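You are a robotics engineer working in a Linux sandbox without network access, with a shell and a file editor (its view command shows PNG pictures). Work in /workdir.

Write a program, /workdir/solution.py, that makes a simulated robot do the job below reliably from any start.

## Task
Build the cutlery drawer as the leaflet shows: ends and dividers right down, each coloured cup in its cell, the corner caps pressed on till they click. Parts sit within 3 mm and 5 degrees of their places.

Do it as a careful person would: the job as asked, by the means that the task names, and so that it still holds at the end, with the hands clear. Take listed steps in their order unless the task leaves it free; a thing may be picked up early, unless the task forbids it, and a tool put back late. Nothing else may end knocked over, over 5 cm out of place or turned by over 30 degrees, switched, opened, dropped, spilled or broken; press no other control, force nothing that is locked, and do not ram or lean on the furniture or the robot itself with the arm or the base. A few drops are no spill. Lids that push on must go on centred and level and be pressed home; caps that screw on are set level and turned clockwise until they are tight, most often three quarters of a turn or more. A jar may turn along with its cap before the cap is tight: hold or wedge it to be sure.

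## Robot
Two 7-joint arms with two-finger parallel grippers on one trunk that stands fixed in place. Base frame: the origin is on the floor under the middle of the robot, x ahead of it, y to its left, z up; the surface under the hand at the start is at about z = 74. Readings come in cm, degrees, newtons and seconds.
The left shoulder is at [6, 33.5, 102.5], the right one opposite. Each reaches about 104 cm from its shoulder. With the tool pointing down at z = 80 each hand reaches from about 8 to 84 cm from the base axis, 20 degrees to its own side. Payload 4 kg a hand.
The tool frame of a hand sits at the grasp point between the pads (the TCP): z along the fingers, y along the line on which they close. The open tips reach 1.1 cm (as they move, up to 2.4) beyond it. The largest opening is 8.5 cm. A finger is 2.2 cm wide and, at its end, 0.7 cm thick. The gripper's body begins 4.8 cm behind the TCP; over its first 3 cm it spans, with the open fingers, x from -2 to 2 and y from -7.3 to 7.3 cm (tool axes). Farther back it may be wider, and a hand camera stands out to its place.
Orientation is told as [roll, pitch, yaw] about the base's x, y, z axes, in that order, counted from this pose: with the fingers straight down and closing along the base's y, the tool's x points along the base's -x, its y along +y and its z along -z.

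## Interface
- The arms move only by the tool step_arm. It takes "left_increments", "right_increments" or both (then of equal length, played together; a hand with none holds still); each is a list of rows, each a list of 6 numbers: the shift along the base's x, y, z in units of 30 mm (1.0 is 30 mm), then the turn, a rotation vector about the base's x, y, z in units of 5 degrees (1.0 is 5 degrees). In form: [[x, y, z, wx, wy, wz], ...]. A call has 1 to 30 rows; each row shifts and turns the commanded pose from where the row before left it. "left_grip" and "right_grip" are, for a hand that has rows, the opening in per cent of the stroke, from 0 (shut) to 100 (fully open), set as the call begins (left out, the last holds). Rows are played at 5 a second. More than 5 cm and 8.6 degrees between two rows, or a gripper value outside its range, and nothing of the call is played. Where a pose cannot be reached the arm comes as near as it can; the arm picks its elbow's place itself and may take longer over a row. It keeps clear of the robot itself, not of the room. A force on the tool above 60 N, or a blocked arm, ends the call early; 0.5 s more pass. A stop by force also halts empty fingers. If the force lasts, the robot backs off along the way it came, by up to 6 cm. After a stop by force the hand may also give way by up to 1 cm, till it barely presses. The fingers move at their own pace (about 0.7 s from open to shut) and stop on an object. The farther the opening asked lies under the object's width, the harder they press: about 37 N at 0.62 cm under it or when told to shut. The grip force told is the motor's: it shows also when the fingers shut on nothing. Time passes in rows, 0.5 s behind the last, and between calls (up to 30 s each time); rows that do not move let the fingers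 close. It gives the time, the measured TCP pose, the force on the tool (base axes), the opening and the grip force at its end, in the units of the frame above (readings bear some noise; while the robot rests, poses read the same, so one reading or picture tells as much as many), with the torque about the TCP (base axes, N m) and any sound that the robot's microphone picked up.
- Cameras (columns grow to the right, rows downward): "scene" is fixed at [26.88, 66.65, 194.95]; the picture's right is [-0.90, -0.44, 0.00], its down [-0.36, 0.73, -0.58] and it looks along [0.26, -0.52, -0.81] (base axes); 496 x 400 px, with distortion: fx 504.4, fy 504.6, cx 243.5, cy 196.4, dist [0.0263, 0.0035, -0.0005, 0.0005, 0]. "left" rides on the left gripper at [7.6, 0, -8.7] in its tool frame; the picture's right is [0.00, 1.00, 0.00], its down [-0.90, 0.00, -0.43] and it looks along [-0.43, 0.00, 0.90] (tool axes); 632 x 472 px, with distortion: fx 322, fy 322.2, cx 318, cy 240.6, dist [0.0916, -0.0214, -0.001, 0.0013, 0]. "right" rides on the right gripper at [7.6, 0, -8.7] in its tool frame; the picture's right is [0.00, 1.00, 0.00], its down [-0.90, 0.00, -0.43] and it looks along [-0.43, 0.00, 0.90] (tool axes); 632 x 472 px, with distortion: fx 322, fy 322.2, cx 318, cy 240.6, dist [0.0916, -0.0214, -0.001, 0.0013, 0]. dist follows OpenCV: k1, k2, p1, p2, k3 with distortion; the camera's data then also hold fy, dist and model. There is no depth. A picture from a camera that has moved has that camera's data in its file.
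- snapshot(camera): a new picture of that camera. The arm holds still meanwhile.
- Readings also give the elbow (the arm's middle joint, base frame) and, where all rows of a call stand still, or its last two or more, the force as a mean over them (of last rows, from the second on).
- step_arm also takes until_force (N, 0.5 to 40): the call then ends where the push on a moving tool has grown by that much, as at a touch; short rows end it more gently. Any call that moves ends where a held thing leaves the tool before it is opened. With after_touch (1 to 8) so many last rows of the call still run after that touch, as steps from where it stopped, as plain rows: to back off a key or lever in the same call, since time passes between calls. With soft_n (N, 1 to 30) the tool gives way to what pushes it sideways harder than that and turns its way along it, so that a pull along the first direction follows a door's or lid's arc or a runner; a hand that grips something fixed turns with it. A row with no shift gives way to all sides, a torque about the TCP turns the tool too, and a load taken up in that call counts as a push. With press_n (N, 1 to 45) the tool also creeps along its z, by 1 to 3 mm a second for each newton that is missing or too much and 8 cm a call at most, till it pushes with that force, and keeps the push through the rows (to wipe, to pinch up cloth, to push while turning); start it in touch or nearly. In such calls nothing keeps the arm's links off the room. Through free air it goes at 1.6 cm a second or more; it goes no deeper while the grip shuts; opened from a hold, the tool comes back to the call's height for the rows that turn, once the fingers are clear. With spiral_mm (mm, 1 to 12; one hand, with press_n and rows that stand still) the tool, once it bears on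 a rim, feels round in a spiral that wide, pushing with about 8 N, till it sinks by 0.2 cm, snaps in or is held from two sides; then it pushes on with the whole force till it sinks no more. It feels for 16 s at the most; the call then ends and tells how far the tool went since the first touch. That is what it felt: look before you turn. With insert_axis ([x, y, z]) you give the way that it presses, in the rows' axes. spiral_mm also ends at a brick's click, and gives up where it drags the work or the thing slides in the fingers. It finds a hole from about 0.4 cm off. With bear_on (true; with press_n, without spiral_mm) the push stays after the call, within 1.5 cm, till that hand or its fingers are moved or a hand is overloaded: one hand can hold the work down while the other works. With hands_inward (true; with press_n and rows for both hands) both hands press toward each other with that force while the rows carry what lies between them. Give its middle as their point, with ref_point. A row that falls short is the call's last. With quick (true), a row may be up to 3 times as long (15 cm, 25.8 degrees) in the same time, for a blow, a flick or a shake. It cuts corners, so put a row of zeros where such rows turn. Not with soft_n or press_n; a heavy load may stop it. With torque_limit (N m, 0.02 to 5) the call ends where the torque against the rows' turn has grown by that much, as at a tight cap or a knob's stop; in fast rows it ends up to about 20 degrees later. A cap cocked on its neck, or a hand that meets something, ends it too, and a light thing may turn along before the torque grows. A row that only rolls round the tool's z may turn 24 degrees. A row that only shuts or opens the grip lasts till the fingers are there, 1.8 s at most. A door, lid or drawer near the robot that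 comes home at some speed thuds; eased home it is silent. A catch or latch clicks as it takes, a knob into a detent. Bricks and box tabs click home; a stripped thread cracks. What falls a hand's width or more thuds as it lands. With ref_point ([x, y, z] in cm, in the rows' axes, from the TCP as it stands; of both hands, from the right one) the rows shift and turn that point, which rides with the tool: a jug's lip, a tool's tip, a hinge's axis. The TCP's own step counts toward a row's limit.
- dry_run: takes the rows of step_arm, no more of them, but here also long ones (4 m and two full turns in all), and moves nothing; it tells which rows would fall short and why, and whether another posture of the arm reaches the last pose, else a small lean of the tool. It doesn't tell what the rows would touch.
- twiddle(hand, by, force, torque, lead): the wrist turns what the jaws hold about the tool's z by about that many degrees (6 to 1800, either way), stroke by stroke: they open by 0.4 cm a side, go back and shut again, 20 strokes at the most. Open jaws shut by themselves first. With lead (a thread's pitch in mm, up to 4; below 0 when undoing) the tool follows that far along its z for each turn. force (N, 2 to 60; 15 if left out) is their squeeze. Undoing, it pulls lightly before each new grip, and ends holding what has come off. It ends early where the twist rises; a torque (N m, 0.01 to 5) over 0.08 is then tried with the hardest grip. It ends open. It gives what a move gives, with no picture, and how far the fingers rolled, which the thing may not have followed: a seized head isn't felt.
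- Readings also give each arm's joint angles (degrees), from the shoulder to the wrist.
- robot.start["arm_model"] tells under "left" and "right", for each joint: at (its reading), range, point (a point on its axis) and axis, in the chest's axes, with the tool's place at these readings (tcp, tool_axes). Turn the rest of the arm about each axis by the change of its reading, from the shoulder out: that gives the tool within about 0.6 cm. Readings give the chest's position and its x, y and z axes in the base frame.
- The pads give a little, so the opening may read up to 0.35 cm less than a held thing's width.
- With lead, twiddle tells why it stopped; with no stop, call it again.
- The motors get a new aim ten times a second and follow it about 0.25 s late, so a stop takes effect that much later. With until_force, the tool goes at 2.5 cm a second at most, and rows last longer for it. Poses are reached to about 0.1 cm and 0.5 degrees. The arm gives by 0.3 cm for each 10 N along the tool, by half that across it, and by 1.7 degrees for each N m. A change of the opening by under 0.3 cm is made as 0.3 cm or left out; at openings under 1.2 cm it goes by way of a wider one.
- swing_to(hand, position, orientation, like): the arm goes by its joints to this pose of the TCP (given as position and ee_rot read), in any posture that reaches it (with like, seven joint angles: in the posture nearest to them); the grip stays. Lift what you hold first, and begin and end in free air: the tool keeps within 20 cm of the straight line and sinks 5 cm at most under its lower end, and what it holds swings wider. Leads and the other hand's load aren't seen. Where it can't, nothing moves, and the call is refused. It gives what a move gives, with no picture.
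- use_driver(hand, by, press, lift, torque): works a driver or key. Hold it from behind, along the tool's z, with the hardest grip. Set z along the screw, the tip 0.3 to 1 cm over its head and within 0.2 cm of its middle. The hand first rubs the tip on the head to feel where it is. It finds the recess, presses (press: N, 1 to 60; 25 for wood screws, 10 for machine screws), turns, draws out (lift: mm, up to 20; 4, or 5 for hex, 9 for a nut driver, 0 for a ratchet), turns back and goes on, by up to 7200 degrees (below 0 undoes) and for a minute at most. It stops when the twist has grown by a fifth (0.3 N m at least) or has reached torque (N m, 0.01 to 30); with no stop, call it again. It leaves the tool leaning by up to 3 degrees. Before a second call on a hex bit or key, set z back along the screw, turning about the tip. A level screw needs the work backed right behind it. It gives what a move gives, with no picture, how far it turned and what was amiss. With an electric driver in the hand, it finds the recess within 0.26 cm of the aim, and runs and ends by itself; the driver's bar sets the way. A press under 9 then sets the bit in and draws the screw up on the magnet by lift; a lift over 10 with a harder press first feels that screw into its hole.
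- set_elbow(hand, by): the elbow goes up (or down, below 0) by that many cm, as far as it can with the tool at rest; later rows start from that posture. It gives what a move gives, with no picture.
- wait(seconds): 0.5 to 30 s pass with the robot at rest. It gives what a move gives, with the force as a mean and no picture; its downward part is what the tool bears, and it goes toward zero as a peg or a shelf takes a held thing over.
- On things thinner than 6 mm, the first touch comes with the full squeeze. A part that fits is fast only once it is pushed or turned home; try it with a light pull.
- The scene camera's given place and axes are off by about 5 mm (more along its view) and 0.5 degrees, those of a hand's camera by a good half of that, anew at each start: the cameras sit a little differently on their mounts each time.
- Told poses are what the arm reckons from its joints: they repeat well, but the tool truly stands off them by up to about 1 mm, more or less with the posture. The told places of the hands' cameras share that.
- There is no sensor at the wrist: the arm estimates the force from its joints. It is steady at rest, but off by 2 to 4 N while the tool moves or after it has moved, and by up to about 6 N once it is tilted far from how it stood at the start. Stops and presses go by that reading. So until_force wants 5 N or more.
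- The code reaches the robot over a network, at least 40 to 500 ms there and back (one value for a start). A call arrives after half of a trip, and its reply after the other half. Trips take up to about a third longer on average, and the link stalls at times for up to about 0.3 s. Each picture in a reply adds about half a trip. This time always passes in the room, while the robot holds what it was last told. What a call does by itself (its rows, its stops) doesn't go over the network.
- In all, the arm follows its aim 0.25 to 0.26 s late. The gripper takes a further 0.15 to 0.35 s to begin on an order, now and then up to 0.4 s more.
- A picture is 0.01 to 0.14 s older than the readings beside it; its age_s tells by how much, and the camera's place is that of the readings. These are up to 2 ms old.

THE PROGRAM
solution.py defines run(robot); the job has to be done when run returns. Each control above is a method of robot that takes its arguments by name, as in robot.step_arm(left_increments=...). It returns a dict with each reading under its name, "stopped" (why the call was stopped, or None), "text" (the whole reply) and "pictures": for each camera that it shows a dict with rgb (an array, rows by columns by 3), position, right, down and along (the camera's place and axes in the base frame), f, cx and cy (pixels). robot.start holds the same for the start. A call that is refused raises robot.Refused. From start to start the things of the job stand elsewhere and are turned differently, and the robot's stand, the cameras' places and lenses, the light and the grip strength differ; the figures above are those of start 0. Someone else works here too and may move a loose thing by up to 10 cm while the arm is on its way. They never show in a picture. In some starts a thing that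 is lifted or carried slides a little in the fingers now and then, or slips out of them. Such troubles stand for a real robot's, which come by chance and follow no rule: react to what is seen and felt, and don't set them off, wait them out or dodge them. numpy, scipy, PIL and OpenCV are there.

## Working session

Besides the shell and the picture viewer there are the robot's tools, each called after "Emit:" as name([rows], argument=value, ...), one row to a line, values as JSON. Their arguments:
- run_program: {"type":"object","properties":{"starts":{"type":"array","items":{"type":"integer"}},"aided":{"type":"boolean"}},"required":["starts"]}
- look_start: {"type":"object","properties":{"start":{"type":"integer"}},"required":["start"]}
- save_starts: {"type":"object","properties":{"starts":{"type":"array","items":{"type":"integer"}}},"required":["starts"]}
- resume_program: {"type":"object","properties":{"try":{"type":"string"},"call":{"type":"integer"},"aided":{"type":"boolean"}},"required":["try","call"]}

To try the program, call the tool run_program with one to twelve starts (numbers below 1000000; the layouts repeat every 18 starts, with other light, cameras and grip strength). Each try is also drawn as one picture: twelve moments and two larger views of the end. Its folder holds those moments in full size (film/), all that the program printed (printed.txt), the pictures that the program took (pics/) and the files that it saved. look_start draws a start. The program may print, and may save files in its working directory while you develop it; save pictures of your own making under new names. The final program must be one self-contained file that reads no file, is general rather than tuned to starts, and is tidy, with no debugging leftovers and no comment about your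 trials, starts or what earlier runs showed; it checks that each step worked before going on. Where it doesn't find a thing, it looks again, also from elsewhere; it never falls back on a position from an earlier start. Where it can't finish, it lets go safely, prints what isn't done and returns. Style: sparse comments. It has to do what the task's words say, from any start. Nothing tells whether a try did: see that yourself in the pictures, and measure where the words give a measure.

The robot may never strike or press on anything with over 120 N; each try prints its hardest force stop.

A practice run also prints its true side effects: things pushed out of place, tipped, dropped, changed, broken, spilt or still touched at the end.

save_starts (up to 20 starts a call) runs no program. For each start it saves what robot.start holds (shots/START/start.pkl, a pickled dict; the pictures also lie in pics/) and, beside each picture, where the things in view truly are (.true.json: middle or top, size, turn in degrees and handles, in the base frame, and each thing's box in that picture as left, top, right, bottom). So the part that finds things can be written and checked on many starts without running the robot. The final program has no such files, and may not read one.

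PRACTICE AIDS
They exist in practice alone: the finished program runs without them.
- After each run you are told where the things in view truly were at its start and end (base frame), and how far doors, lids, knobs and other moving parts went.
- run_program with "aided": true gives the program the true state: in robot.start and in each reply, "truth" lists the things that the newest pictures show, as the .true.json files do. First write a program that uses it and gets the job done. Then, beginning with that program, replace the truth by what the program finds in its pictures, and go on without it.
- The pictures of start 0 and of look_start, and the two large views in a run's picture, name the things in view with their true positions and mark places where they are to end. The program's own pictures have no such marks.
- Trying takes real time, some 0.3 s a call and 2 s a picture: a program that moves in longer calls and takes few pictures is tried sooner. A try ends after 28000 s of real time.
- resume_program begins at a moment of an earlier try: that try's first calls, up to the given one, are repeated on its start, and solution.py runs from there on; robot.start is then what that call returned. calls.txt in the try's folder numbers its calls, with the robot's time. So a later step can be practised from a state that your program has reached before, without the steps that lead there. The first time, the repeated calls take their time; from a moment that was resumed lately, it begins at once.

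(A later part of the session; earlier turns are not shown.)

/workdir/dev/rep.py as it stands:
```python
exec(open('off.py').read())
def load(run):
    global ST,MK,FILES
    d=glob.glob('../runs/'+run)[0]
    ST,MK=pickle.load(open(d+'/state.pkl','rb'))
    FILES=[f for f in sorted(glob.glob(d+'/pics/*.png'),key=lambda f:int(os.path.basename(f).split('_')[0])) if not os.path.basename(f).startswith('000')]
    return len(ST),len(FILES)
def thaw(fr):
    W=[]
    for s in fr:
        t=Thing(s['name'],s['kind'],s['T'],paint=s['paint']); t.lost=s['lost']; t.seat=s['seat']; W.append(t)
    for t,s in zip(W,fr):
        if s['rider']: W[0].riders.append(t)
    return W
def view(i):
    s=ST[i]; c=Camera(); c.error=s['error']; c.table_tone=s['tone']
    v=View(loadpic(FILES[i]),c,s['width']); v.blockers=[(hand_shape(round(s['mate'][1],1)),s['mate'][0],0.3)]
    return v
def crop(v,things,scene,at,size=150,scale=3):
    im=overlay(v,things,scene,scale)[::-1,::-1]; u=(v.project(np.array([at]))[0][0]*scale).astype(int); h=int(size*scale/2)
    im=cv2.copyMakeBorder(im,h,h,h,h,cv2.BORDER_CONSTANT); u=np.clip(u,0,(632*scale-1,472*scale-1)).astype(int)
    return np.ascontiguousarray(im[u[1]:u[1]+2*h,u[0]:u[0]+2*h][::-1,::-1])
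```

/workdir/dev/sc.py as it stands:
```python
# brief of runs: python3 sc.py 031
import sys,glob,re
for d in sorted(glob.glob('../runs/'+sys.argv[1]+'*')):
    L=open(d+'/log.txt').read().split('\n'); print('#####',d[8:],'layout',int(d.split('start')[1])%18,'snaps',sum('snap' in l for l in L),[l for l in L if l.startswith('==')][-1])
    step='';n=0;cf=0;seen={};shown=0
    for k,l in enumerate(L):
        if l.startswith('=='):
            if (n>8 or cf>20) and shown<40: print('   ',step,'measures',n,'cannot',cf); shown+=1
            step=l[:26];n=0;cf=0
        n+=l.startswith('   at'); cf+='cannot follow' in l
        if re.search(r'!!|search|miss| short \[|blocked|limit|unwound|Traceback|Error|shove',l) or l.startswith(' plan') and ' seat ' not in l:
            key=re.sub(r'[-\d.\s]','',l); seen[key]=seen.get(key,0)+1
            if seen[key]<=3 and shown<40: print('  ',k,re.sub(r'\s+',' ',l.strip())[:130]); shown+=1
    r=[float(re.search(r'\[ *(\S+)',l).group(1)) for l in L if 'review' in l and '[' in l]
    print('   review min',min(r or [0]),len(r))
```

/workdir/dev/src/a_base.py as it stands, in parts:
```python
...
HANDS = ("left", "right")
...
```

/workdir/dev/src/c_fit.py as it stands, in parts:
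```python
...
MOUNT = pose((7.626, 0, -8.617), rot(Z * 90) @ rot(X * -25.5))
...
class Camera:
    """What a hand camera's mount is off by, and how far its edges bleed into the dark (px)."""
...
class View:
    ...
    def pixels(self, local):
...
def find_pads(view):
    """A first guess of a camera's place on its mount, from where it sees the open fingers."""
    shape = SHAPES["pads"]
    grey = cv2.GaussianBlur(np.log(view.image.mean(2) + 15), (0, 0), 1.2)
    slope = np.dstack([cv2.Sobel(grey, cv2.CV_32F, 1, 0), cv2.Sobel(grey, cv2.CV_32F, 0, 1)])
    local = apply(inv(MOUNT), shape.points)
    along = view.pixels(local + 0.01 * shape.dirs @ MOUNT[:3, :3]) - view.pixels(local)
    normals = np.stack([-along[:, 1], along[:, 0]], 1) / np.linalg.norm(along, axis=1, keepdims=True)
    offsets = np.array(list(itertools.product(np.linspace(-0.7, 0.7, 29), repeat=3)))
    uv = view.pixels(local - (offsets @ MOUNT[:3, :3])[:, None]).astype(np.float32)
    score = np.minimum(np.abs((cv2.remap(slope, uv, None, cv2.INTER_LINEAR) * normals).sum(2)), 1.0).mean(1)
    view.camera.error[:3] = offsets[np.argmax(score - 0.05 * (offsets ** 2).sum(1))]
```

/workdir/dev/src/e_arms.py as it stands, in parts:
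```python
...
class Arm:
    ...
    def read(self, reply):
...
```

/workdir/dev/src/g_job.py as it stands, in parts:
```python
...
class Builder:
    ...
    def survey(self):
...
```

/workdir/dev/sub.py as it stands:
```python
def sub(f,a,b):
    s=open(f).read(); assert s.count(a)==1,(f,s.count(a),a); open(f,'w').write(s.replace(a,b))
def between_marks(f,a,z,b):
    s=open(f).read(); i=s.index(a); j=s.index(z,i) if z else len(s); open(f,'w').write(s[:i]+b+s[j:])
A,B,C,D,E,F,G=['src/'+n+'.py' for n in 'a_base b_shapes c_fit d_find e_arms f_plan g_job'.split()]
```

Emit:
run_program(starts=[113,114,115,116,117,118,119,120,121,122,123,124])

```text
start 113: the program ran to its end; ended at 1312 s after 530 calls; force stops 0; side effects: none; picture: runs/059_start113/film.png
truly, at the start (base frame, cm): drawer shell middle [51.9, -4.3, 78.1], turned 87.0 degrees; drawer back middle [53.8, -28.4, 77.3], turned -93.0 degrees; cutlery drawer front middle [62.7, 25.9, 78.6], turned -89.0 degrees; cross divider middle [60.1, -35.7, 77.2], turned 11.0 degrees; long divider middle [30.5, -10.7, 77.2], turned -87.0 degrees; cross divider middle [61.0, -40.1, 77.2], turned 11.0 degrees; long divider middle [35.0, -10.4, 77.2], turned -87.0 degrees; drawer cup middle [43.5, 27.4, 77.3], turned -83.0 degrees; drawer cup middle [71.0, 39.4, 77.3], turned 180.0 degrees; drawer cup middle [41.9, 37.3, 77.3], turned -159.0 degrees; corner cap middle [31.4, 31.3, 74.6], turned -89.0 degrees; corner cap middle [31.2, 19.3, 74.6], turned -110.0 degrees; corner cap middle [38.8, -40.1, 74.6], turned 100.0 degrees; corner cap middle [43.6, -54.8, 74.6], turned -60.0 degrees; long stand middle [32.7, -10.6, 75.0], turned -87.0 degrees; short stand middle [60.5, -37.9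, 75.0], turned 11.0 degrees
truly, at the end (base frame, cm): drawer shell middle [51.8, -4.6, 78.1], turned 87.0 degrees; drawer back middle [52.9, 14.0, 78.1], turned -93.0 degrees; cutlery drawer front middle [50.6, -26.1, 79.4], turned 87.0 degrees; cross divider middle [52.5, 7.3, 77.5], turned -3.0 degrees; long divider middle [55.0, -4.8, 77.5], turned 87.0 degrees; cross divider middle [52.1, 0.9, 77.5], turned -3.0 degrees; long divider middle [48.6, -4.3, 77.5], turned 87.0 degrees; drawer cup middle [59.1, 10.2, 78.1], turned -94.0 degrees; drawer cup middle [52.6, 10.5, 78.1], turned 88.0 degrees; drawer cup middle [46.3, 10.9, 78.1], turned 176.0 degrees; corner cap middle [63.0, 13.4, 82.2], turned 8.0 degrees; corner cap middle [42.8, 14.6, 82.2], turned 117.0 degrees; corner cap middle [40.7, -22.6, 82.2], turned -163.0 degrees; corner cap middle [60.9, -23.7, 82.2], turned -14.0 degrees; long stand middle [33.3, -10.5, 75.0], turned -87.0 degrees

start 114: the program ran to its end; ended at 1221 s after 529 calls; force stops 0; side effects: none; picture: runs/059_start114/film.png
truly, at the start (base frame, cm): drawer shell middle [68.0, 4.1, 78.1], turned -90.0 degrees; drawer back middle [69.0, -23.0, 77.3], turned -79.0 degrees; cutlery drawer front middle [74.5, 30.7, 78.6], turned 88.0 degrees; cross divider middle [60.9, -33.5, 77.2], turned -5.0 degrees; long divider middle [47.7, -7.3, 77.2], turned -91.0 degrees; cross divider middle [60.5, -38.0, 77.2], turned -5.0 degrees; long divider middle [52.2, -7.4, 77.2], turned -91.0 degrees; drawer cup middle [64.0, 40.5, 77.3], turned 156.0 degrees; drawer cup middle [80.9, 41.2, 77.3], turned -137.0 degrees; drawer cup middle [51.8, 38.8, 77.3], turned -169.0 degrees; corner cap middle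 [45.3, 33.3, 74.6], turned -23.0 degrees; corner cap middle [57.6, 31.2, 74.6], turned 51.0 degrees; corner cap middle [43.3, -27.6, 74.6], turned 170.0 degrees; corner cap middle [46.9, -32.8, 74.6], turned 178.0 degrees; long stand middle [49.9, -7.4, 75.0], turned -91.0 degrees; short stand middle [60.7, -35.7, 75.0], turned -5.0 degrees
truly, at the end (base frame, cm): drawer shell middle [68.0, 4.3, 78.1], turned -89.0 degrees; drawer back middle [68.2, -14.3, 78.1], turned 91.0 degrees; cutlery drawer front middle [67.8, 25.8, 79.4], turned -89.0 degrees; cross divider middle [68.1, -7.6, 77.5], turned 1.0 degrees; long divider middle [71.2, 4.3, 77.5], turned -89.0 degrees; cross divider middle [68.1, -1.2, 77.5], turned 1.0 degrees; long divider middle [64.8, 4.2, 77.5], turned -89.0 degrees; drawer cup middle [61.8, -10.9, 78.1], turned 90.0 degrees; drawer cup middle [68.2, -10.8, 78.1], turned -179.0 degrees; drawer cup middle [74.6, -10.7, 78.1], turned -90.0 degrees; corner cap middle [57.8, 22.8, 82.2], turned 88.0 degrees; corner cap middle [78.0, 23.0, 82.2], turned 36.0 degrees; corner cap middle [58.1, -14.4, 82.2], turned -69.0 degrees; corner cap middle [78.3, -14.2, 82.2], turned -71.0 degrees; long stand middle [49.9, -7.4, 75.0], turned -91.0 degrees

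start 115: the program ran to its end; ended at 1138 s after 503 calls; force stops 0; side effects: none; picture: runs/059_start115/film.png
truly, at the start (base frame, cm): drawer shell middle [57.3, -0.1, 78.1], turned -103.0 degrees; drawer back middle [63.7, -27.3, 77.3], turned -101.0 degrees; cutlery drawer front middle [46.9, 33.9, 78.6], turned -90.0 degrees; cross divider middle [64.3, -34.0, 77.2], turned 8.0 degrees; long divider middle [33.8, -7.3, 77.2], turned -86.0 degrees; cross divider middle [64.9, -38.4, 77.2], turned 8.0 degrees; long divider middle [38.3, -7.0, 77.2], turned -86.0 degrees; drawer cup middle [55.6, 43.1, 77.3], turned -102.0 degrees; drawer cup middle [77.9, 39.3, 77.3], turned -10.0 degrees; drawer cup middle [36.1, 47.9, 77.3], turned 94.0 degrees; corner cap middle [30.0, 20.8, 74.6], turned 134.0 degrees; corner cap middle [43.5, 26.2, 74.6], turned -106.0 degrees; corner cap middle [28.0, -18.9, 74.6], turned -137.0 degrees; corner cap middle [36.6, -31.6, 74.6], turned 127.0 degrees; long stand middle [36.0, -7.1, 75.0], turned -86.0 degrees
truly, at the end (base frame, cm): drawer shell middle [57.4, -0.1, 78.1], turned -103.0 degrees; drawer back middle [53.2, -18.2, 78.1], turned 77.0 degrees; cutlery drawer front middle [62.1, 20.9, 79.4], turned -103.0 degrees; cross divider middle [54.7, -11.7, 77.5], turned -13.0 degrees; long divider middle [54.2, 0.6, 77.6], turned -103.0 degrees; cross divider middle [56.1, -5.4, 77.5], turned -13.0 degrees; long divider middle [60.4, -0.7, 77.5], turned -103.0 degrees; drawer cup middle [47.9, -13.4, 78.1], turned 77.0 degrees; drawer cup middle [54.0, -14.7, 78.1], turned -13.0 degrees; drawer cup middle [60.3, -16.3, 78.1], turned -13.0 degrees; corner cap middle [51.6, 20.3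, 82.2], turned 81.0 degrees; corner cap middle [71.3, 15.9, 82.2], turned -47.0 degrees; corner cap middle [43.4, -16.0, 82.2], turned 151.0 degrees; corner cap middle [63.1, -20.4, 82.2], turned 153.0 degrees; long stand middle [36.0, -7.1, 75.0], turned -86.0 degrees

start 116: the program ran to its end; ended at 1402 s after 610 calls; force stops 0; side effects: none; picture: runs/059_start116/film.png
truly, at the start (base frame, cm): drawer shell middle [57.1, -8.0, 78.1], turned -92.0 degrees; drawer back middle [54.9, -33.3, 77.3], turned -92.0 degrees; cutlery drawer front middle [56.1, 21.2, 78.6], turned -104.0 degrees; cross divider middle [58.4, -38.4, 77.2], turned -8.0 degrees; long divider middle [33.3, -5.5, 77.2], turned -92.0 degrees; cross divider middle [57.8, -42.9, 77.2], turned -8.0 degrees; long divider middle [37.8, -5.7, 77.2], turned -92.0 degrees; drawer cup middle [50.1, 44.7, 77.3], turned 117.0 degrees; drawer cup middle [61.6, 33.1, 77.3], turned -82.0 degrees; drawer cup middle [40.6, 33.9, 77.3], turned -116.0 degrees; corner cap middle [40.4, 23.8, 74.6], turned -152.0 degrees; corner cap middle [30.2, 19.7, 74.6], turned 170.0 degrees; corner cap middle [34.1, -34.6, 74.6], turned 43.0 degrees; corner cap middle [41.6, -43.6, 74.6], turned -22.0 degrees; long stand middle [35.6, -5.6, 75.0], turned -92.0 degrees; short stand middle [58.1, -40.7, 75.0], turned -8.0 degrees
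truly, at the end (base frame, cm): drawer shell middle [57.0, -7.9, 78.1], turned -92.0 degrees; drawer back middle [56.4, -26.5, 78.1], turned 88.0 degrees; cutlery drawer front middle [57.6, 13.6, 79.4], turned -92.0 degrees; cross divider middle [56.8, -13.4, 77.5], turned -2.0 degrees; long divider middle [53.8, -7.8, 77.5], turned -92.0 degrees; cross divider middle [56.6, -19.8, 77.5], turned -2.0 degrees; long divider middle [60.2, -8.0, 77.5], turned -92.0 degrees; drawer cup middle [50.0, -22.8, 78.1], turned 88.0 degrees; drawer cup middle [56.5, -23.0, 78.1], turned -91.0 degrees; drawer cup middle [63.0, -23.2, 78.1], turned -92.0 degrees; corner cap middle [67.6, 10.4, 82.2], turned -69.0 degrees; corner cap middle [47.4, 11.0, 82.2], turned -109.0 degrees; corner cap middle [46.3, -26.2, 82.2], turned 6.0 degrees; corner cap middle [66.5, -26.8, 82.2], turned 7.0 degrees; long stand middle [35.6, -5.6, 75.0], turned -92.0 degrees; short stand middle [58.1, -40.7, 75.0], turned -8.0 degrees
Trying again with the teal cup: the teal cup is not where it was.

start 117: the program ran to its end; ended at 1731 s after 713 calls; force stops 0; side effects: none; picture: runs/059_start117/film.png
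truly, at the start (base frame, cm): drawer shell middle [71.9, -1.2, 78.1], turned 100.0 degrees; drawer back middle [72.0, -30.6, 77.3], turned -72.0 degrees; cutlery drawer front middle [63.7, 26.1, 78.6], turned -88.0 degrees; cross divider middle [70.8, -41.1, 77.2], turned -6.0 degrees; long divider middle [49.0, -4.8, 77.2], turned -87.0 degrees; cross divider middle [70.4, -45.6, 77.2], turned -6.0 degrees; long divider middle [53.5, -4.5, 77.2], turned -87.0 degrees; drawer cup middle [81.6, 33.1, 77.3], turned 85.0 degrees; drawer cup middle [68.7, 46.3, 77.3], turned 116.0 degrees; drawer cup middle [59.4, 38.8, 77.3], turned 131.0 degrees; corner cap middle [49.1, 36.2, 74.6], turned 80.0 degrees; corner cap middle [53.2, 17.0, 74.6], turned 74.0 degrees; corner cap middle [54.9, -38.6, 74.6], turned -105.0 degrees; corner cap middle [46.8, -39.8, 74.6], turned 24.0 degrees; long stand middle [51.2, -4.6, 75.0], turned -87.0 degrees; short stand middle [70.6, -43.4, 75.0], turned -6.0 degrees
truly, at the end (base frame, cm): drawer shell middle [71.9, -1.1, 78.1], turned 101.0 degrees; drawer back middle [68.4, 17.2, 78.1], turned -79.0 degrees; cutlery drawer front middle [75.9, -22.2, 79.4], turned 101.0 degrees; cross divider middle [70.9, 4.4, 77.5], turned 11.0 degrees; long divider middle [68.8, -1.6, 77.5], turned 101.0 degrees; cross divider middle [69.7, 10.6, 77.5], turned 11.0 degrees; long divider middle [75.0, -0.5, 77.5], turned 101.0 degrees; drawer cup middle [75.3, 14.9, 78.1], turned 101.0 degrees; drawer cup middle [69.1, 13.8, 78.1], turned 100.0 degrees; drawer cup middle [62.8, 12.6, 78.1], turned -168.0 degrees; corner cap middle [78.4, 19.1, 82.2], turned 12.0 degrees; corner cap middle [58.5, 15.3, 82.2], turned 90.0 degrees; corner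 cap middle [65.5, -21.2, 82.2], turned -112.0 degrees; corner cap middle [85.3, -17.5, 82.2], turned -116.0 degrees; long stand middle [51.2, -4.6, 75.0], turned -87.0 degrees
Trying again with a corner cap: the corner cap slipped out.

start 118: the program ran to its end; ended at 1304 s after 527 calls; force stops 0; side effects: none; picture: runs/059_start118/film.png
truly, at the start (base frame, cm): drawer shell middle [67.7, -1.8, 78.1], turned 85.0 degrees; drawer back middle [70.1, -32.0, 77.3], turned -98.0 degrees; cutlery drawer front middle [73.0, 26.5, 78.6], turned 83.0 degrees; cross divider middle [65.3, -39.8, 77.2], turned 3.0 degrees; long divider middle [45.6, -5.3, 77.2], turned -94.0 degrees; cross divider middle [65.6, -44.3, 77.2], turned 3.0 degrees; long divider middle [50.1, -5.5, 77.2], turned -94.0 degrees; drawer cup middle [72.2, 36.2, 77.3], turned -76.0 degrees; drawer cup middle [79.5, 49.1, 77.3], turned 6.0 degrees; drawer cup middle [53.8, 37.5, 77.3], turned -92.0 degrees; corner cap middle [46.8, 16.1, 74.6], turned 4.0 degrees; corner cap middle [49.8, 20.4, 74.6], turned 16.0 degrees; corner cap middle [53.5, -29.5, 74.6], turned 146.0 degrees; corner cap middle [46.9, -26.9, 74.6], turned 55.0 degrees; long stand middle [47.9, -5.4, 75.0], turned -94.0 degrees; short stand middle [65.4, -42.1, 75.0], turned 3.0 degrees
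truly, at the end (base frame, cm): drawer shell middle [67.4, -2.3, 78.1], turned 84.0 degrees; drawer back middle [69.1, 16.2, 78.1], turned -96.0 degrees; cutlery drawer front middle [65.2, -23.7, 79.4], turned 84.0 degrees; cross divider middle [67.9, 3.2, 77.5], turned -6.0 degrees; long divider middle [64.2, -2.0, 77.5], turned 84.0 degrees; cross divider middle [68.5, 9.6, 77.5], turned -6.0 degrees; long divider middle [70.5, -2.6, 77.5], turned 84.0 degrees; drawer cup middle [75.2, 12.2, 78.1], turned -96.0 degrees; drawer cup middle [68.8, 12.8, 78.1], turned -5.0 degrees; drawer cup middle [62.4, 13.3, 78.1], turned -96.0 degrees; corner cap middle [79.2, 15.2, 82.2], turned 86.0 degrees; corner cap middle [59.1, 17.2, 82.2], turned 31.0 degrees; corner cap middle [55.5, -19.9, 82.2], turned -66.0 degrees; corner cap middle [75.6, -21.8, 82.2], turned -23.0 degrees; long stand middle [47.9, -5.4, 75.0], turned -94.0 degrees

start 119: the program did not end by itself; ended at 57 s after 42 calls; force stops 0; side effects: none; picture: runs/059_start119/film.png
truly, at the start (base frame, cm): drawer shell middle [76.8, -1.5, 78.1], turned -100.0 degrees; drawer back middle [77.1, -27.5, 77.3], turned -92.0 degrees; cutlery drawer front middle [75.2, 30.3, 78.6], turned -89.0 degrees; cross divider middle [70.1, -35.3, 77.2], turned -27.0 degrees; long divider middle [50.7, -1.4, 77.2], turned -95.0 degrees; cross divider middle [68.0, -39.3, 77.2], turned -27.0 degrees; long divider middle [55.1, -1.8, 77.2], turned -95.0 degrees; drawer cup middle [69.1, 46.1, 77.3], turned -72.0 degrees; drawer cup middle [79.9, 41.3, 77.3], turned -104.0 degrees; drawer cup middle [57.0, 39.3, 77.3], turned 37.0 degrees; corner cap middle [50.8, 27.4, 74.6],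 turned -22.0 degrees; corner cap middle [56.9, 28.0, 74.6], turned 153.0 degrees; corner cap middle [53.8, -24.0, 74.6], turned -8.0 degrees; corner cap middle [54.4, -42.3, 74.6], turned 85.0 degrees; long stand middle [52.9, -1.6, 75.0], turned -95.0 degrees; short stand middle [69.0, -37.3, 75.0], turned -27.0 degrees
truly, at the end (base frame, cm): drawer shell middle [76.8, -1.5, 78.1], turned -100.0 degrees; drawer back middle [77.1, -27.5, 77.3], turned -92.0 degrees; cutlery drawer front middle [75.2, 30.3, 78.6], turned -89.0 degrees; cross divider middle [70.1, -35.3, 77.2], turned -27.0 degrees; long divider middle [50.7, -1.4, 77.2], turned -95.0 degrees; cross divider middle [68.0, -39.3, 77.2], turned -27.0 degrees; long divider middle [55.1, -1.8, 77.2], turned -95.0 degrees; drawer cup middle [69.1, 46.1, 77.3], turned -72.0 degrees; drawer cup middle [79.9, 41.3, 77.3], turned -104.0 degrees; drawer cup middle [57.0, 39.3, 77.3], turned 37.0 degrees; corner cap middle [50.8, 27.4, 74.6], turned -22.0 degrees; corner cap middle [56.9, 28.0, 74.6], turned 153.0 degrees; corner cap middle [53.8, -24.0, 74.6], turned -8.0 degrees; corner cap middle [54.4, -42.3, 74.6], turned 85.0 degrees

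start 120: the program ran to its end; ended at 1302 s after 560 calls; force stops 0; side effects: none; picture: runs/059_start120/film.png
truly, at the start (base frame, cm): drawer shell middle [67.8, -5.6, 78.1], turned -79.0 degrees; drawer back middle [67.6, -31.0, 77.3], turned -90.0 degrees; cutlery drawer front middle [59.8, 27.5, 78.6], turned -85.0 degrees; cross divider middle [73.5, -38.5, 77.2], turned 19.0 degrees; long divider middle [45.3, 0.8, 77.2], turned -91.0 degrees; cross divider middle [74.9, -42.8, 77.2], turned 19.0 degrees; long divider middle [49.8, 0.7, 77.2], turned -91.0 degrees; drawer cup middle [61.0, 36.5, 77.3], turned -90.0 degrees; drawer cup middle [74.1, 45.4, 77.3], turned -157.0 degrees; drawer cup middle [46.8, 38.8, 77.3], turned 170.0 degrees; corner cap middle [41.4, 24.7, 74.6], turned 52.0 degrees; corner cap middle [40.4, 18.6, 74.6], turned -134.0 degrees; corner cap middle [54.4, -34.6, 74.6], turned 11.0 degrees; corner cap middle [58.7, -37.8, 74.6], turned 13.0 degrees; long stand middle [47.6, 0.8, 75.0], turned -91.0 degrees; short stand middle [74.2, -40.7, 75.0], turned 19.0 degrees
truly, at the end (base frame, cm): drawer shell middle [67.9, -5.6, 78.1], turned -79.0 degrees; drawer back middle [71.5, -23.9, 78.1], turned 101.0 degrees; cutlery drawer front middle [63.7, 15.5, 79.4], turned -79.0 degrees; cross divider middle [70.2, -17.2, 77.5], turned 11.0 degrees; long divider middle [64.7, -6.2, 77.5], turned -79.0 degrees; cross divider middle [68.9, -11.0, 77.5], turned 11.0 degrees; long divider middle [71.0, -5.0, 77.5], turned -79.0 degrees; drawer cup middle [64.5, -21.6, 78.1], turned 101.0 degrees; drawer cup middle [70.8, -20.5, 78.1], turned -169.0 degrees; drawer cup middle [77.2, -19.2, 78.1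], turned 101.0 degrees; corner cap middle [54.4, 10.7, 82.2], turned 83.0 degrees; corner cap middle [74.2, 14.6, 82.2], turned 28.0 degrees; corner cap middle [61.6, -25.8, 82.2], turned 121.0 degrees; corner cap middle [81.4, -21.9, 82.2], turned -42.0 degrees; long stand middle [47.5, 0.8, 75.0], turned -91.0 degrees
Trying again with the red cup: the place of the red cup is out of reach.

start 121: the program ran to its end; ended at 1349 s after 554 calls; force stops 0; side effects: none; picture: runs/059_start121/film.png
truly, at the start (base frame, cm): drawer shell middle [65.6, -7.5, 78.1], turned -93.0 degrees; drawer back middle [69.0, -31.3, 77.3], turned -88.0 degrees; cutlery drawer front middle [69.4, 19.0, 78.6], turned -93.0 degrees; cross divider middle [65.7, -40.7, 77.2], turned 27.0 degrees; long divider middle [40.6, -2.6, 77.2], turned -87.0 degrees; cross divider middle [67.8, -44.7, 77.2], turned 27.0 degrees; long divider middle [45.1, -2.4, 77.2], turned -87.0 degrees; drawer cup middle [59.9, 47.9, 77.3], turned -48.0 degrees; drawer cup middle [68.5, 37.7, 77.3], turned -27.0 degrees; drawer cup middle [52.4, 34.1, 77.3], turned 4.0 degrees; corner cap middle [51.9, 25.1, 74.6], turned 141.0 degrees; corner cap middle [43.0, 26.8, 74.6], turned 140.0 degrees; corner cap middle [42.4, -29.0, 74.6], turned -134.0 degrees; corner cap middle [55.6, -32.7, 74.6], turned 179.0 degrees; long stand middle [42.9, -2.5, 75.0], turned -87.0 degrees; short stand middle [66.8, -42.7, 75.0], turned 27.0 degrees
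truly, at the end (base frame, cm): drawer shell middle [65.7, -7.5, 78.1], turned -93.0 degrees; drawer back middle [64.7, -26.1, 78.1], turned 87.0 degrees; cutlery drawer front middle [66.8, 14.0, 79.4], turned -93.0 degrees; cross divider middle [65.4, -13.0, 77.5], turned -3.0 degrees; long divider middle [62.5, -7.3, 77.5], turned -93.0 degrees; cross divider middle [65.1, -19.4, 77.5], turned -3.0 degrees; long divider middle [68.9, -7.6, 77.5], turned -93.0 degrees; drawer cup middle [58.6, -22.2, 78.1], turned -3.0 degrees; drawer cup middle [64.9, -22.6, 78.1], turned -93.0 degrees; drawer cup middle [71.3, -22.8, 78.1], turned -3.0 degrees; corner cap middle [76.8, 10.5, 82.2], turned -127.0 degrees; corner cap middle [56.6, 11.6, 82.2], turned -103.0 degrees; corner cap middle [54.6, -25.6, 82.2], turned -142.0 degrees; corner cap middle [74.8, -26.6, 82.2], turned -74.0 degrees; long stand middle [42.8, -2.5, 75.0], turned -87.0 degrees

start 122: the program ran to its end; ended at 1297 s after 542 calls; force stops 0; side effects: none; picture: runs/059_start122/film.png
truly, at the start (base frame, cm): drawer shell middle [68.2, 0.1, 78.1], turned 97.0 degrees; drawer back middle [72.3, -29.2, 77.3], turned -101.0 degrees; cutlery drawer front middle [76.0, 29.8, 78.6], turned -87.0 degrees; cross divider middle [59.7, -40.1, 77.2], turned -19.0 degrees; long divider middle [43.1, -10.2, 77.2], turned -80.0 degrees; cross divider middle [58.3, -44.3, 77.2], turned -19.0 degrees; long divider middle [47.5, -9.4, 77.2], turned -80.0 degrees; drawer cup middle [57.0, 31.6, 77.3], turned -46.0 degrees; drawer cup middle [71.6, 47.4, 77.3], turned -134.0 degrees; drawer cup middle [52.1, 42.9, 77.3], turned 97.0 degrees; corner cap middle [47.7, 27.4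, 74.6], turned -77.0 degrees; corner cap middle [43.8, 22.4, 74.6], turned -153.0 degrees; corner cap middle [58.7, -24.7, 74.6], turned 144.0 degrees; corner cap middle [52.6, -31.5, 74.6], turned -67.0 degrees; short stand middle [59.0, -42.2, 75.0], turned -19.0 degrees; long stand middle [45.3, -9.8, 75.0], turned -80.0 degrees
truly, at the end (base frame, cm): drawer shell middle [68.0, 0.0, 78.1], turned 97.0 degrees; drawer back middle [65.9, 18.5, 78.1], turned -83.0 degrees; cutlery drawer front middle [70.5, -21.4, 79.4], turned 97.0 degrees; cross divider middle [66.7, 11.8, 77.6], turned -173.0 degrees; long divider middle [71.2, 0.3, 77.5], turned 97.0 degrees; cross divider middle [67.4, 5.4, 77.5], turned 7.0 degrees; long divider middle [64.8, -0.4, 77.5], turned 97.0 degrees; drawer cup middle [72.6, 15.8, 78.1], turned 7.0 degrees; drawer cup middle [66.3, 15.0, 78.1], turned -173.0 degrees; drawer cup middle [59.9, 14.1, 78.1], turned 7.0 degrees; corner cap middle [55.8, 17.2, 82.2], turned -36.0 degrees; corner cap middle [75.9, 19.6, 82.2], turned 110.0 degrees; corner cap middle [60.2, -19.7, 82.2], turned -14.0 degrees; corner cap middle [80.2, -17.3, 82.2], turned 63.0 degrees; long stand middle [45.2, -9.8, 75.0], turned -80.0 degrees

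start 123: the program ran to its end; ended at 1281 s after 564 calls; force stops 0; side effects: none; picture: runs/059_start123/film.png
truly, at the start (base frame, cm): drawer shell middle [73.2, -4.6, 78.1], turned -94.0 degrees; drawer back middle [75.7, -31.4, 77.3], turned -91.0 degrees; cutlery drawer front middle [75.9, 21.9, 78.6], turned 92.0 degrees; cross divider middle [66.8, -39.8, 77.2], turned -15.0 degrees; long divider middle [49.3, -6.2, 77.2], turned -91.0 degrees; cross divider middle [65.6, -44.1, 77.2], turned -15.0 degrees; long divider middle [53.8, -6.3, 77.2], turned -91.0 degrees; drawer cup middle [72.4, 40.9, 77.3], turned 38.0 degrees; drawer cup middle [89.9, 35.3, 77.3], turned 154.0 degrees; drawer cup middle [55.5, 46.1, 77.3], turned -122.0 degrees; corner cap middle [51.5, 39.1, 74.6], turned -158.0 degrees; corner cap middle [55.5, 29.3, 74.6], turned 65.0 degrees; corner cap middle [52.2, -27.7, 74.6], turned 44.0 degrees; corner cap middle [58.8, -29.7, 74.6], turned 108.0 degrees; long stand middle [51.5, -6.3, 75.0], turned -91.0 degrees
truly, at the end (base frame, cm): drawer shell middle [73.2, -4.5, 78.1], turned -94.0 degrees; drawer back middle [71.8, -23.1, 78.1], turned 86.0 degrees; cutlery drawer front middle [74.8, 16.9, 79.4], turned -94.0 degrees; cross divider middle [72.8, -10.0, 77.5], turned -4.0 degrees; long divider middle [70.0, -4.3, 77.5], turned -94.0 degrees; cross divider middle [72.3, -16.4, 77.5], turned -4.0 degrees; long divider middle [76.4, -4.7, 77.5], turned -94.0 degrees; drawer cup middle [65.8, -19.0, 78.1], turned 86.0 degrees; drawer cup middle [72.2, -19.6, 78.1], turned 176.0 degrees; drawer cup middle [78.5, -20.1, 78.1], turned 86.0 degrees; corner cap middle [64.5, 14.8, 82.2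], turned 2.0 degrees; corner cap middle [84.7, 13.3, 82.2], turned -3.0 degrees; corner cap middle [61.8, -22.3, 82.2], turned 129.0 degrees; corner cap middle [81.9, -23.8, 82.2], turned 35.0 degrees; long stand middle [51.5, -6.3, 75.0], turned -91.0 degrees; short stand middle [66.2, -41.9, 75.0], turned -15.0 degrees

start 124: the program ran to its end; ended at 1272 s after 561 calls; force stops 0; side effects: none; picture: runs/059_start124/film.png
truly, at the start (base frame, cm): drawer shell middle [67.2, -7.3, 78.1], turned -86.0 degrees; drawer back middle [62.1, -31.7, 77.3], turned -92.0 degrees; cutlery drawer front middle [64.2, 20.2, 78.6], turned -96.0 degrees; cross divider middle [61.5, -37.9, 77.2], turned -8.0 degrees; long divider middle [43.9, -9.3, 77.2], turned -85.0 degrees; cross divider middle [60.9, -42.4, 77.2], turned -8.0 degrees; long divider middle [48.4, -8.9, 77.2], turned -85.0 degrees; drawer cup middle [49.9, 32.9, 77.3], turned 64.0 degrees; drawer cup middle [78.9, 36.4, 77.3], turned 31.0 degrees; drawer cup middle [46.5, 46.1, 77.3], turned 120.0 degrees; corner cap middle [40.3, 27.0, 74.6], turned 161.0 degrees; corner cap middle [44.0, 17.1, 74.6], turned -145.0 degrees; corner cap middle [39.1, -32.9, 74.6], turned -172.0 degrees; corner cap middle [45.8, -40.1, 74.6], turned -77.0 degrees; short stand middle [61.2, -40.1, 75.0], turned -8.0 degrees; long stand middle [46.2, -9.1, 75.0], turned -85.0 degrees
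truly, at the end (base frame, cm): drawer shell middle [67.2, -7.2, 78.1], turned -86.0 degrees; drawer back middle [68.4, -25.8, 78.1], turned 94.0 degrees; cutlery drawer front middle [65.8, 14.2, 79.4], turned -86.0 degrees; cross divider middle [68.0, -19.1, 77.5], turned 4.0 degrees; long divider middle [64.0, -7.5, 77.5], turned -86.0 degrees; cross divider middle [67.6, -12.7, 77.5], turned 4.0 degrees; long divider middle [70.4, -7.0, 77.5], turned -86.0 degrees; drawer cup middle [61.7, -22.8, 78.1], turned 93.0 degrees; drawer cup middle [68.2, -22.4, 78.1], turned 4.0 degrees; drawer cup middle [74.5, -22.0, 78.1], turned -176.0 degrees; corner cap middle [55.9, 10.7, 82.2], turned 159.0 degrees; corner cap middle [76.1, 12.0, 82.2], turned 17.0 degrees; corner cap middle [58.3, -26.5, 82.2], turned -104.0 degrees; corner cap middle [78.5, -25.2, 82.2], turned -10.0 degrees; long stand middle [46.1, -9.1, 75.0], turned -85.0 degrees; short stand middle [61.2, -40.1, 75.0], turned -8.0 degrees
Trying again with the yellow cup: the yellow cup is not where it was.
```

```bash
cd /workdir/dev; ls -la ../runs/059_start119 ../runs/059_start119/pics | head -60; cat ../runs/059_start119/printed.txt | tail -30; tail -20 ../runs/059_start119/log.txt; tail -5 ../runs/059_start119/calls.txt | cut -c1-300
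```

```text
../runs/059_start119:
total 1312
drwxr-xr-x   4 agent agent    4096 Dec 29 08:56 .
drwxr-xr-x 168 agent agent    4096 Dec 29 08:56 ..
-rw-r--r--   1 agent agent     768 Jan  1  1970 calls.txt
drwxr-xr-x   2 agent agent    4096 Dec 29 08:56 film
-rw-r--r--   1 agent agent 1203673 Jan  1  1970 film.png
drwxr-xr-x   2 agent agent    4096 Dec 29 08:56 pics
-rw-r--r--   1 agent agent       0 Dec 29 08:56 printed.txt
-rw-r--r--   1 agent agent  113529 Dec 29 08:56 solution.py
-rw-r--r--   1 agent agent    2973 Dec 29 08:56 state.pkl

../runs/059_start119/pics:
total 5332
drwxr-xr-x 2 agent agent   4096 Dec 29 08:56 .
drwxr-xr-x 4 agent agent   4096 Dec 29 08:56 ..
-rw-r--r-- 1 agent agent    270 Jan  1  1970 000_left.json
-rw-r--r-- 1 agent agent 386601 Jan  1  1970 000_left.png
-rw-r--r-- 1 agent agent    269 Jan  1  1970 000_right.json
-rw-r--r-- 1 agent agent 334206 Jan  1  1970 000_right.png
-rw-r--r-- 1 agent agent    275 Jan  1  1970 000_scene.json
-rw-r--r-- 1 agent agent 267287 Jan  1  1970 000_scene.png
-rw-r--r-- 1 agent agent    274 Jan  1  1970 006_left.json
-rw-r--r-- 1 agent agent 414380 Jan  1  1970 006_left.png
-rw-r--r-- 1 agent agent    271 Jan  1  1970 009_left.json
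-rw-r--r-- 1 agent agent 384346 Jan  1  1970 009_left.png
-rw-r--r-- 1 agent agent    270 Jan  1  1970 013_left.json
-rw-r--r-- 1 agent agent 381664 Jan  1  1970 013_left.png
-rw-r--r-- 1 agent agent    270 Jan  1  1970 016_left.json
-rw-r--r-- 1 agent agent 368161 Jan  1  1970 016_left.png
-rw-r--r-- 1 agent agent    268 Jan  1  1970 020_left.json
-rw-r--r-- 1 agent agent 394828 Jan  1  1970 020_left.png
-rw-r--r-- 1 agent agent    272 Jan  1  1970 023_left.json
-rw-r--r-- 1 agent agent 373870 Jan  1  1970 023_left.png
-rw-r--r-- 1 agent agent    275 Jan  1  1970 029_right.json
-rw-r--r-- 1 agent agent 368753 Jan  1  1970 029_right.png
-rw-r--r-- 1 agent agent    275 Jan  1  1970 033_right.json
-rw-r--r-- 1 agent agent 344039 Jan  1  1970 033_right.png
-rw-r--r-- 1 agent agent    275 Jan  1  1970 037_right.json
-rw-r--r-- 1 agent agent 336900 Jan  1  1970 037_right.png
-rw-r--r-- 1 agent agent    270 Jan  1  1970 040_right.json
-rw-r--r-- 1 agent agent 309782 Jan  1  1970 040_right.png
-rw-r--r-- 1 agent agent    275 Jan  1  1970 044_right.json
-rw-r--r-- 1 agent agent 369534 Jan  1  1970 044_right.png
-rw-r--r-- 1 agent agent    272 Jan  1  1970 047_right.json
-rw-r--r-- 1 agent agent 322724 Jan  1  1970 047_right.png
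38 50.5 s dry_run
39 52.9 s step_arm
40 53.0 s snapshot
41 53.1 s dry_run
42 56.5 s step_armtail: cannot open '../runs/059_start119/log.txt' for reading: No such file or directory
```

```bash
cd /workdir/dev; python3 sc.py 059 2>&1 | cut -c1-170; grep -h "^plan" ../runs/059*/log.txt; grep -h "found leaflet" ../runs/059*/log.txt
```

```text
##### 059_start113 layout 5 snaps 4 == 12 a corner cap clock 1191.8 cpu 342
   1 unwound right [-58.6 21.4 -3.5 88.7 1.2 70.1 10.2]
   131 unwound left [-58.1 21.2 -2.9 89. 1.2 69.9 10.2]
   review min 0.0 13
##### 059_start114 layout 6 snaps 4 == 12 a corner cap clock 1088.3 cpu 323
   40 plan the front 5.71 left table 1.6 [48. 20. 74.]
   review min 4.14 13
##### 059_start115 layout 7 snaps 4 == 12 a corner cap clock 991.5 cpu 321
   review min 19.2 13
##### 059_start116 layout 8 snaps 4 == 13 a corner cap clock 1262.1 cpu 415
   42 unwound right [-59.5 21.1 -5.1 89.1 2.1 69.7 9.1]
   166 !! the teal cup is not where it was
   168 search 118 5 teal cup 0.7 [44.94 37.03 77.3 ] 65.64 0.01
   169 search 122 9 teal cup 0.77 [44.95 36.99 77.29] 65.52 0.01
   review min 18.79 13
##### 059_start117 layout 9 snaps 4 == 13 a corner cap clock 1462.6 cpu 365
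   48 plan the front 6.78 left table 1.6 [56. 28. 74.]
   275 !! the corner cap slipped out
   277 search 178 5 corner cap 0.84 [ 55. -37.74 74.57] 4.96 0.0
   414 unwound left [-60. 21.3 -5.4 88.7 2. 70. 9.1]
   review min 15.53 13
##### 059_start118 layout 10 snaps 4 == 12 a corner cap clock 1152.2 cpu 324
   228 unwound right [-57.8 21.2 -2.5 88.9 1.2 70.1 10.1]
   review min 11.97 13
Traceback (most recent call last):
  File "/workdir/dev/sc.py", line 4, in <module>
    L=open(d+'/log.txt').read().split('\n'); print('#####',d[8:],'layout',int(d.split('start')[1])%18,'snaps',sum('snap' in l for l in L),[l for l in L if l.startswith('=
      ~~~~^^^^^^^^^^^^^^
FileNotFoundError: [Errno 2] No such file or directory: '../runs/059_start119/log.txt'
plan ('teal', 'yellow', 'red') 155.26 0.0
plan ('teal', 'yellow', 'red') 81.98 0.0
plan ('teal', 'yellow', 'red') 109.35 0.0
plan ('teal', 'yellow', 'red') 151.35 0.0
plan ('teal', 'yellow', 'red') 78.59 0.0
plan ('teal', 'yellow', 'red') 77.65 0.0
plan ('teal', 'yellow', 'red') 68.65 0.0
plan ('teal', 'yellow', 'red') 79.43 0.0
plan ('teal', 'yellow', 'red') 79.26 0.0
plan ('teal', 'yellow', 'red') 51.33 0.0
plan ('teal', 'yellow', 'red') 86.02 0.0
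found leaflet [72.73 -0.6  74.76] -91.49 0.83
found leaflet [86.82 -3.67 74.66] -100.41 0.93
found leaflet [75.78  4.1  74.7 ] -92.97 0.86
found leaflet [ 72.05 -11.58  74.71] -89.48 0.86
found leaflet [90.49 -3.34 74.69] -91.16 0.91
found leaflet [85.88 -9.34 74.51] -80.78 0.94
found leaflet [84.15 -3.46 74.71] -91.4 0.86
found leaflet [84.96  3.25 74.72] -87.42 0.88
found leaflet [84.51  0.84 74.63] -90.86 0.87
found leaflet [94.61 -7.7  74.69] -87.37 0.98
found leaflet [81.42  1.46 74.74] -91.39 0.81
```

```bash
cd /workdir/dev; cat > z7.py <<'EOF'
import faulthandler; faulthandler.enable()
exec(open('rep.py').read())
dbg=print
load('059_start119')
cams={h:Camera() for h in HANDS}
views=[]
for i in range(12):
    v=view(i); v.camera=cams[ST[i]['hand']]; views.append(v)
b=Builder.__new__(Builder); b.things=[]; b.table=np.zeros((230,230),np.uint8)
class A: pass
b.arms=[A(),A()]
for a,h in zip(b.arms,HANDS): a.camera=cams[h]
b.sweep=lambda *a: list(views)
b.survey()
import resource; print(resource.getrusage(resource.RUSAGE_SELF).ru_maxrss/1e3,'MB', time.process_time())
EOF
python3 z7.py 2>&1 | tail -40; free -g; nproc; python3 -c "import cv2,numpy,scipy;print(cv2.__version__,numpy.__version__,scipy.__version__)"
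```

```text
plan ('teal', 'yellow', 'red') 81.49247 3.983886e-15
found shell [76.825 -1.457 73.994] -99.39611230775233 0.9426435587407147
found leaflet [94.64   7.627 74.651] -93.94464046236517 0.9787478460654797
found front [75.206 27.476 73.959] -88.96341295910436 0.9283172770107512
found teal cup [56.81  39.212 73.981] 36.13158031222217 0.8025575572254667
found yellow cup [79.831 41.357 74.   ] 165.99283430209732 0.7452881623953799
found red cup [69.057 46.118 73.974] 109.27116130474907 0.7872286523417812
found long divider [55.141 -1.843 74.467] -94.76615649331949 0.915010466410375
found long divider [50.641 -1.486 74.505] -94.74089308455461 0.9307589905876502
found cross divider [ 70.118 -35.296  74.489] 152.92616000857532 0.8966876020968283
found cross divider [ 68.064 -39.298  74.483] 152.8688447728081 0.8230028318301098
found back [ 77.122 -27.431  73.968] -91.43698431868106 0.9381835748308276
found corner cap [56.828 28.012 74.009] 0.11842185475898448 0.887869604390204
found corner cap [50.708 27.348 74.009] 0.3876436661272157 0.9278671510119358
found corner cap [ 53.861 -23.993  74.006] 0.017487475415082655 0.9355270311601772
found corner cap [ 54.496 -42.343  74.   ] -0.027316697417656157 0.8979885057471264
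found long stand [52.887 -1.647 74.   ] -94.75633492864763 0.6984434527837721
found short stand [ 69.093 -37.279  74.   ] 152.93722855206096 0.7329640799325962
cams ('teal', 'yellow', 'red') [array([-0.173, -0.159,  0.076, -0.036,  0.121, -0.12 , -0.015]), array([ 0.268, -0.096,  0.137,  0.014,  0.027, -0.198, -0.034])]
539.076 MB 61.640436078
               total        used        free      shared  buff/cache   available
Mem:               3           0           3           0           0           3
Swap:              0           0           0
2
4.12.0 2.3.5 1.16.1
```

View /workdir/runs/059_start119/film.png

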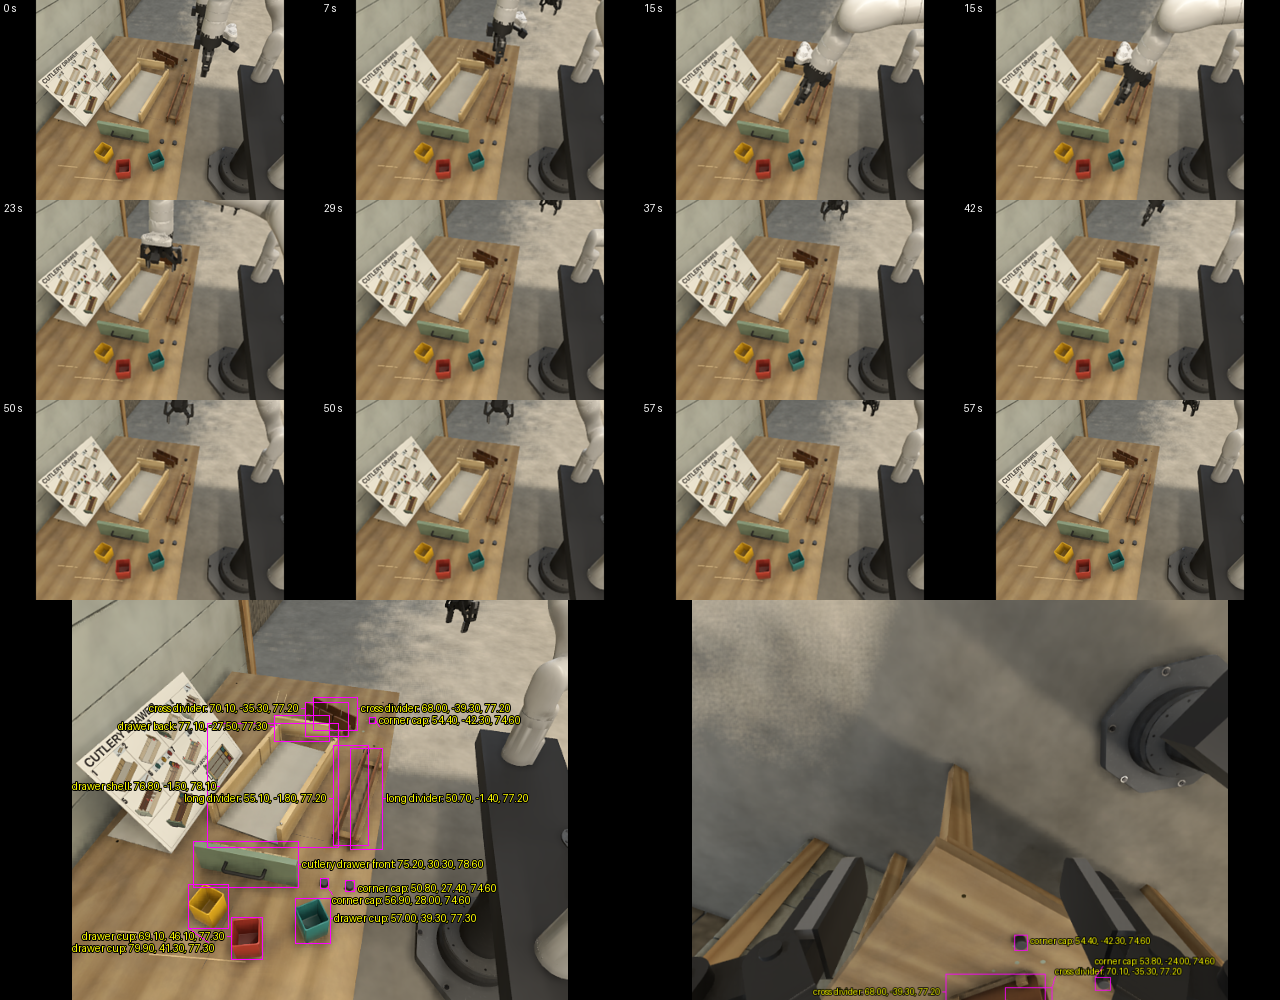

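```bash
cd /workdir/dev; grep -n "\.tones\|\.logs\|\.image\|\.clear\|\.edges\b" src/*.py | cut -c1-190; cat > ed8.py <<'EOF'
exec(open('sub.py').read())
sub(C,'''    uv = view.pixels(local - (offsets @ MOUNT[:3, :3])[:, None]).astype(np.float32)
    score = np.minimum(np.abs((cv2.remap(slope, uv, None, cv2.INTER_LINEAR) * normals).sum(2)), 1.0).mean(1)
    view.camera.error[:3] = offsets[np.argmax(score - 0.05 * (offsets ** 2).sum(1))]
''','''    scores = []
    for some in np.split(offsets, 29):
        uv = view.pixels(local - (some @ MOUNT[:3, :3])[:, None]).astype(np.float32)
        scores.append(np.minimum(np.abs((cv2.remap(slope, uv, None, cv2.INTER_LINEAR) * normals).sum(2)), 1.0).mean(1))
    view.camera.error[:3] = offsets[np.argmax(np.concatenate(scores) - 0.05 * (offsets ** 2).sum(1))]
''')
EOF
python3 ed8.py; python3 z8.py 2>&1 | tail -30
```

```text
src/b_shapes.py:9:        self.edges = list(edges)
src/b_shapes.py:10:        if self.edges:
src/b_shapes.py:11:            self.points, self.dirs, self.normals, self.radii, self.weights = map(np.array, zip(*self.edges))
src/c_fit.py:57:        self.image = picture["rgb"].astype(np.float32)
src/c_fit.py:70:        return np.log(cv2.GaussianBlur(self.image, (0, 0), 0.8) + 8)
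src/c_fit.py:74:        red, green, blue = self.logs.transpose(2, 0, 1)
src/c_fit.py:75:        return np.dstack([red - green, blue - green, self.logs.mean(2)])
src/c_fit.py:79:        return edge_field(self.logs, 0.025)
src/c_fit.py:84:        p, (rows, columns) = self.picture, self.image.shape[:2]
src/c_fit.py:95:        clear = cv2.remap(self.clear, flat, None, cv2.INTER_LINEAR).reshape(inside.shape) > 0.9
src/c_fit.py:115:        size = np.array(self.image.shape[1::-1])
src/c_fit.py:136:            profile = profile + cv2.remap(self.image, at, None, cv2.INTER_CUBIC, borderMode=cv2.BORDER_REPLICATE) / 3
src/c_fit.py:262:    grey = cv2.GaussianBlur(np.log(view.image.mean(2) + 15), (0, 0), 1.2)
src/d_find.py:23:    tones, inside = view.sample(view.tones, points)
src/d_find.py:30:        samples = [view.sample(view.tones, spots) for view in views if view.camera is camera]
src/d_find.py:71:        free = np.ones(view.clear.shape, np.float32)
src/d_find.py:75:        values, inside = view.sample(np.dstack([view.logs, cv2.erode(free, np.ones((3, 3)))]), grid)
src/d_find.py:153:            field, inside = view.sample(cv2.GaussianBlur(view.edges, (0, 0), blur) * np.hypot(blur, 0.7), spread(points))
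src/d_find.py:269:    shades = [np.median(v.sample(v.tones, rim)[0][:, 2]) - np.percentile(v.sample(v.tones, within)[0][:, 2], 20) for v in seeing]
src/d_find.py:365:        white = likeness(view.tones - view.camera.table_tone.astype(np.float32), "leaflet")
src/d_find.py:366:        white = (cv2.morphologyEx(white, cv2.MORPH_CLOSE, np.ones((5, 5))) - 0.4) * (view.clear > 0.9)
np (29, 28)
cv2 (45, 44)
rot (81, 79)
opt (94, 91)
src (116, 114)
views (172, 168)
find_pads (172, 168) (180, 187)
learn_table (175, 188) (282, 275)
cast (290, 283) (290, 326)
proposals (282, 275) (293, 326)
cast (310, 327) (307, 343)
proposals (310, 327) (308, 343)
cast (315, 343) (312, 347)
proposals (315, 343) (312, 347)
cast (323, 347) (318, 353)
proposals (323, 347) (318, 353)
cast (328, 353) (323, 358)
proposals (328, 353) (323, 358)
(323, 358) 63.177260641
```

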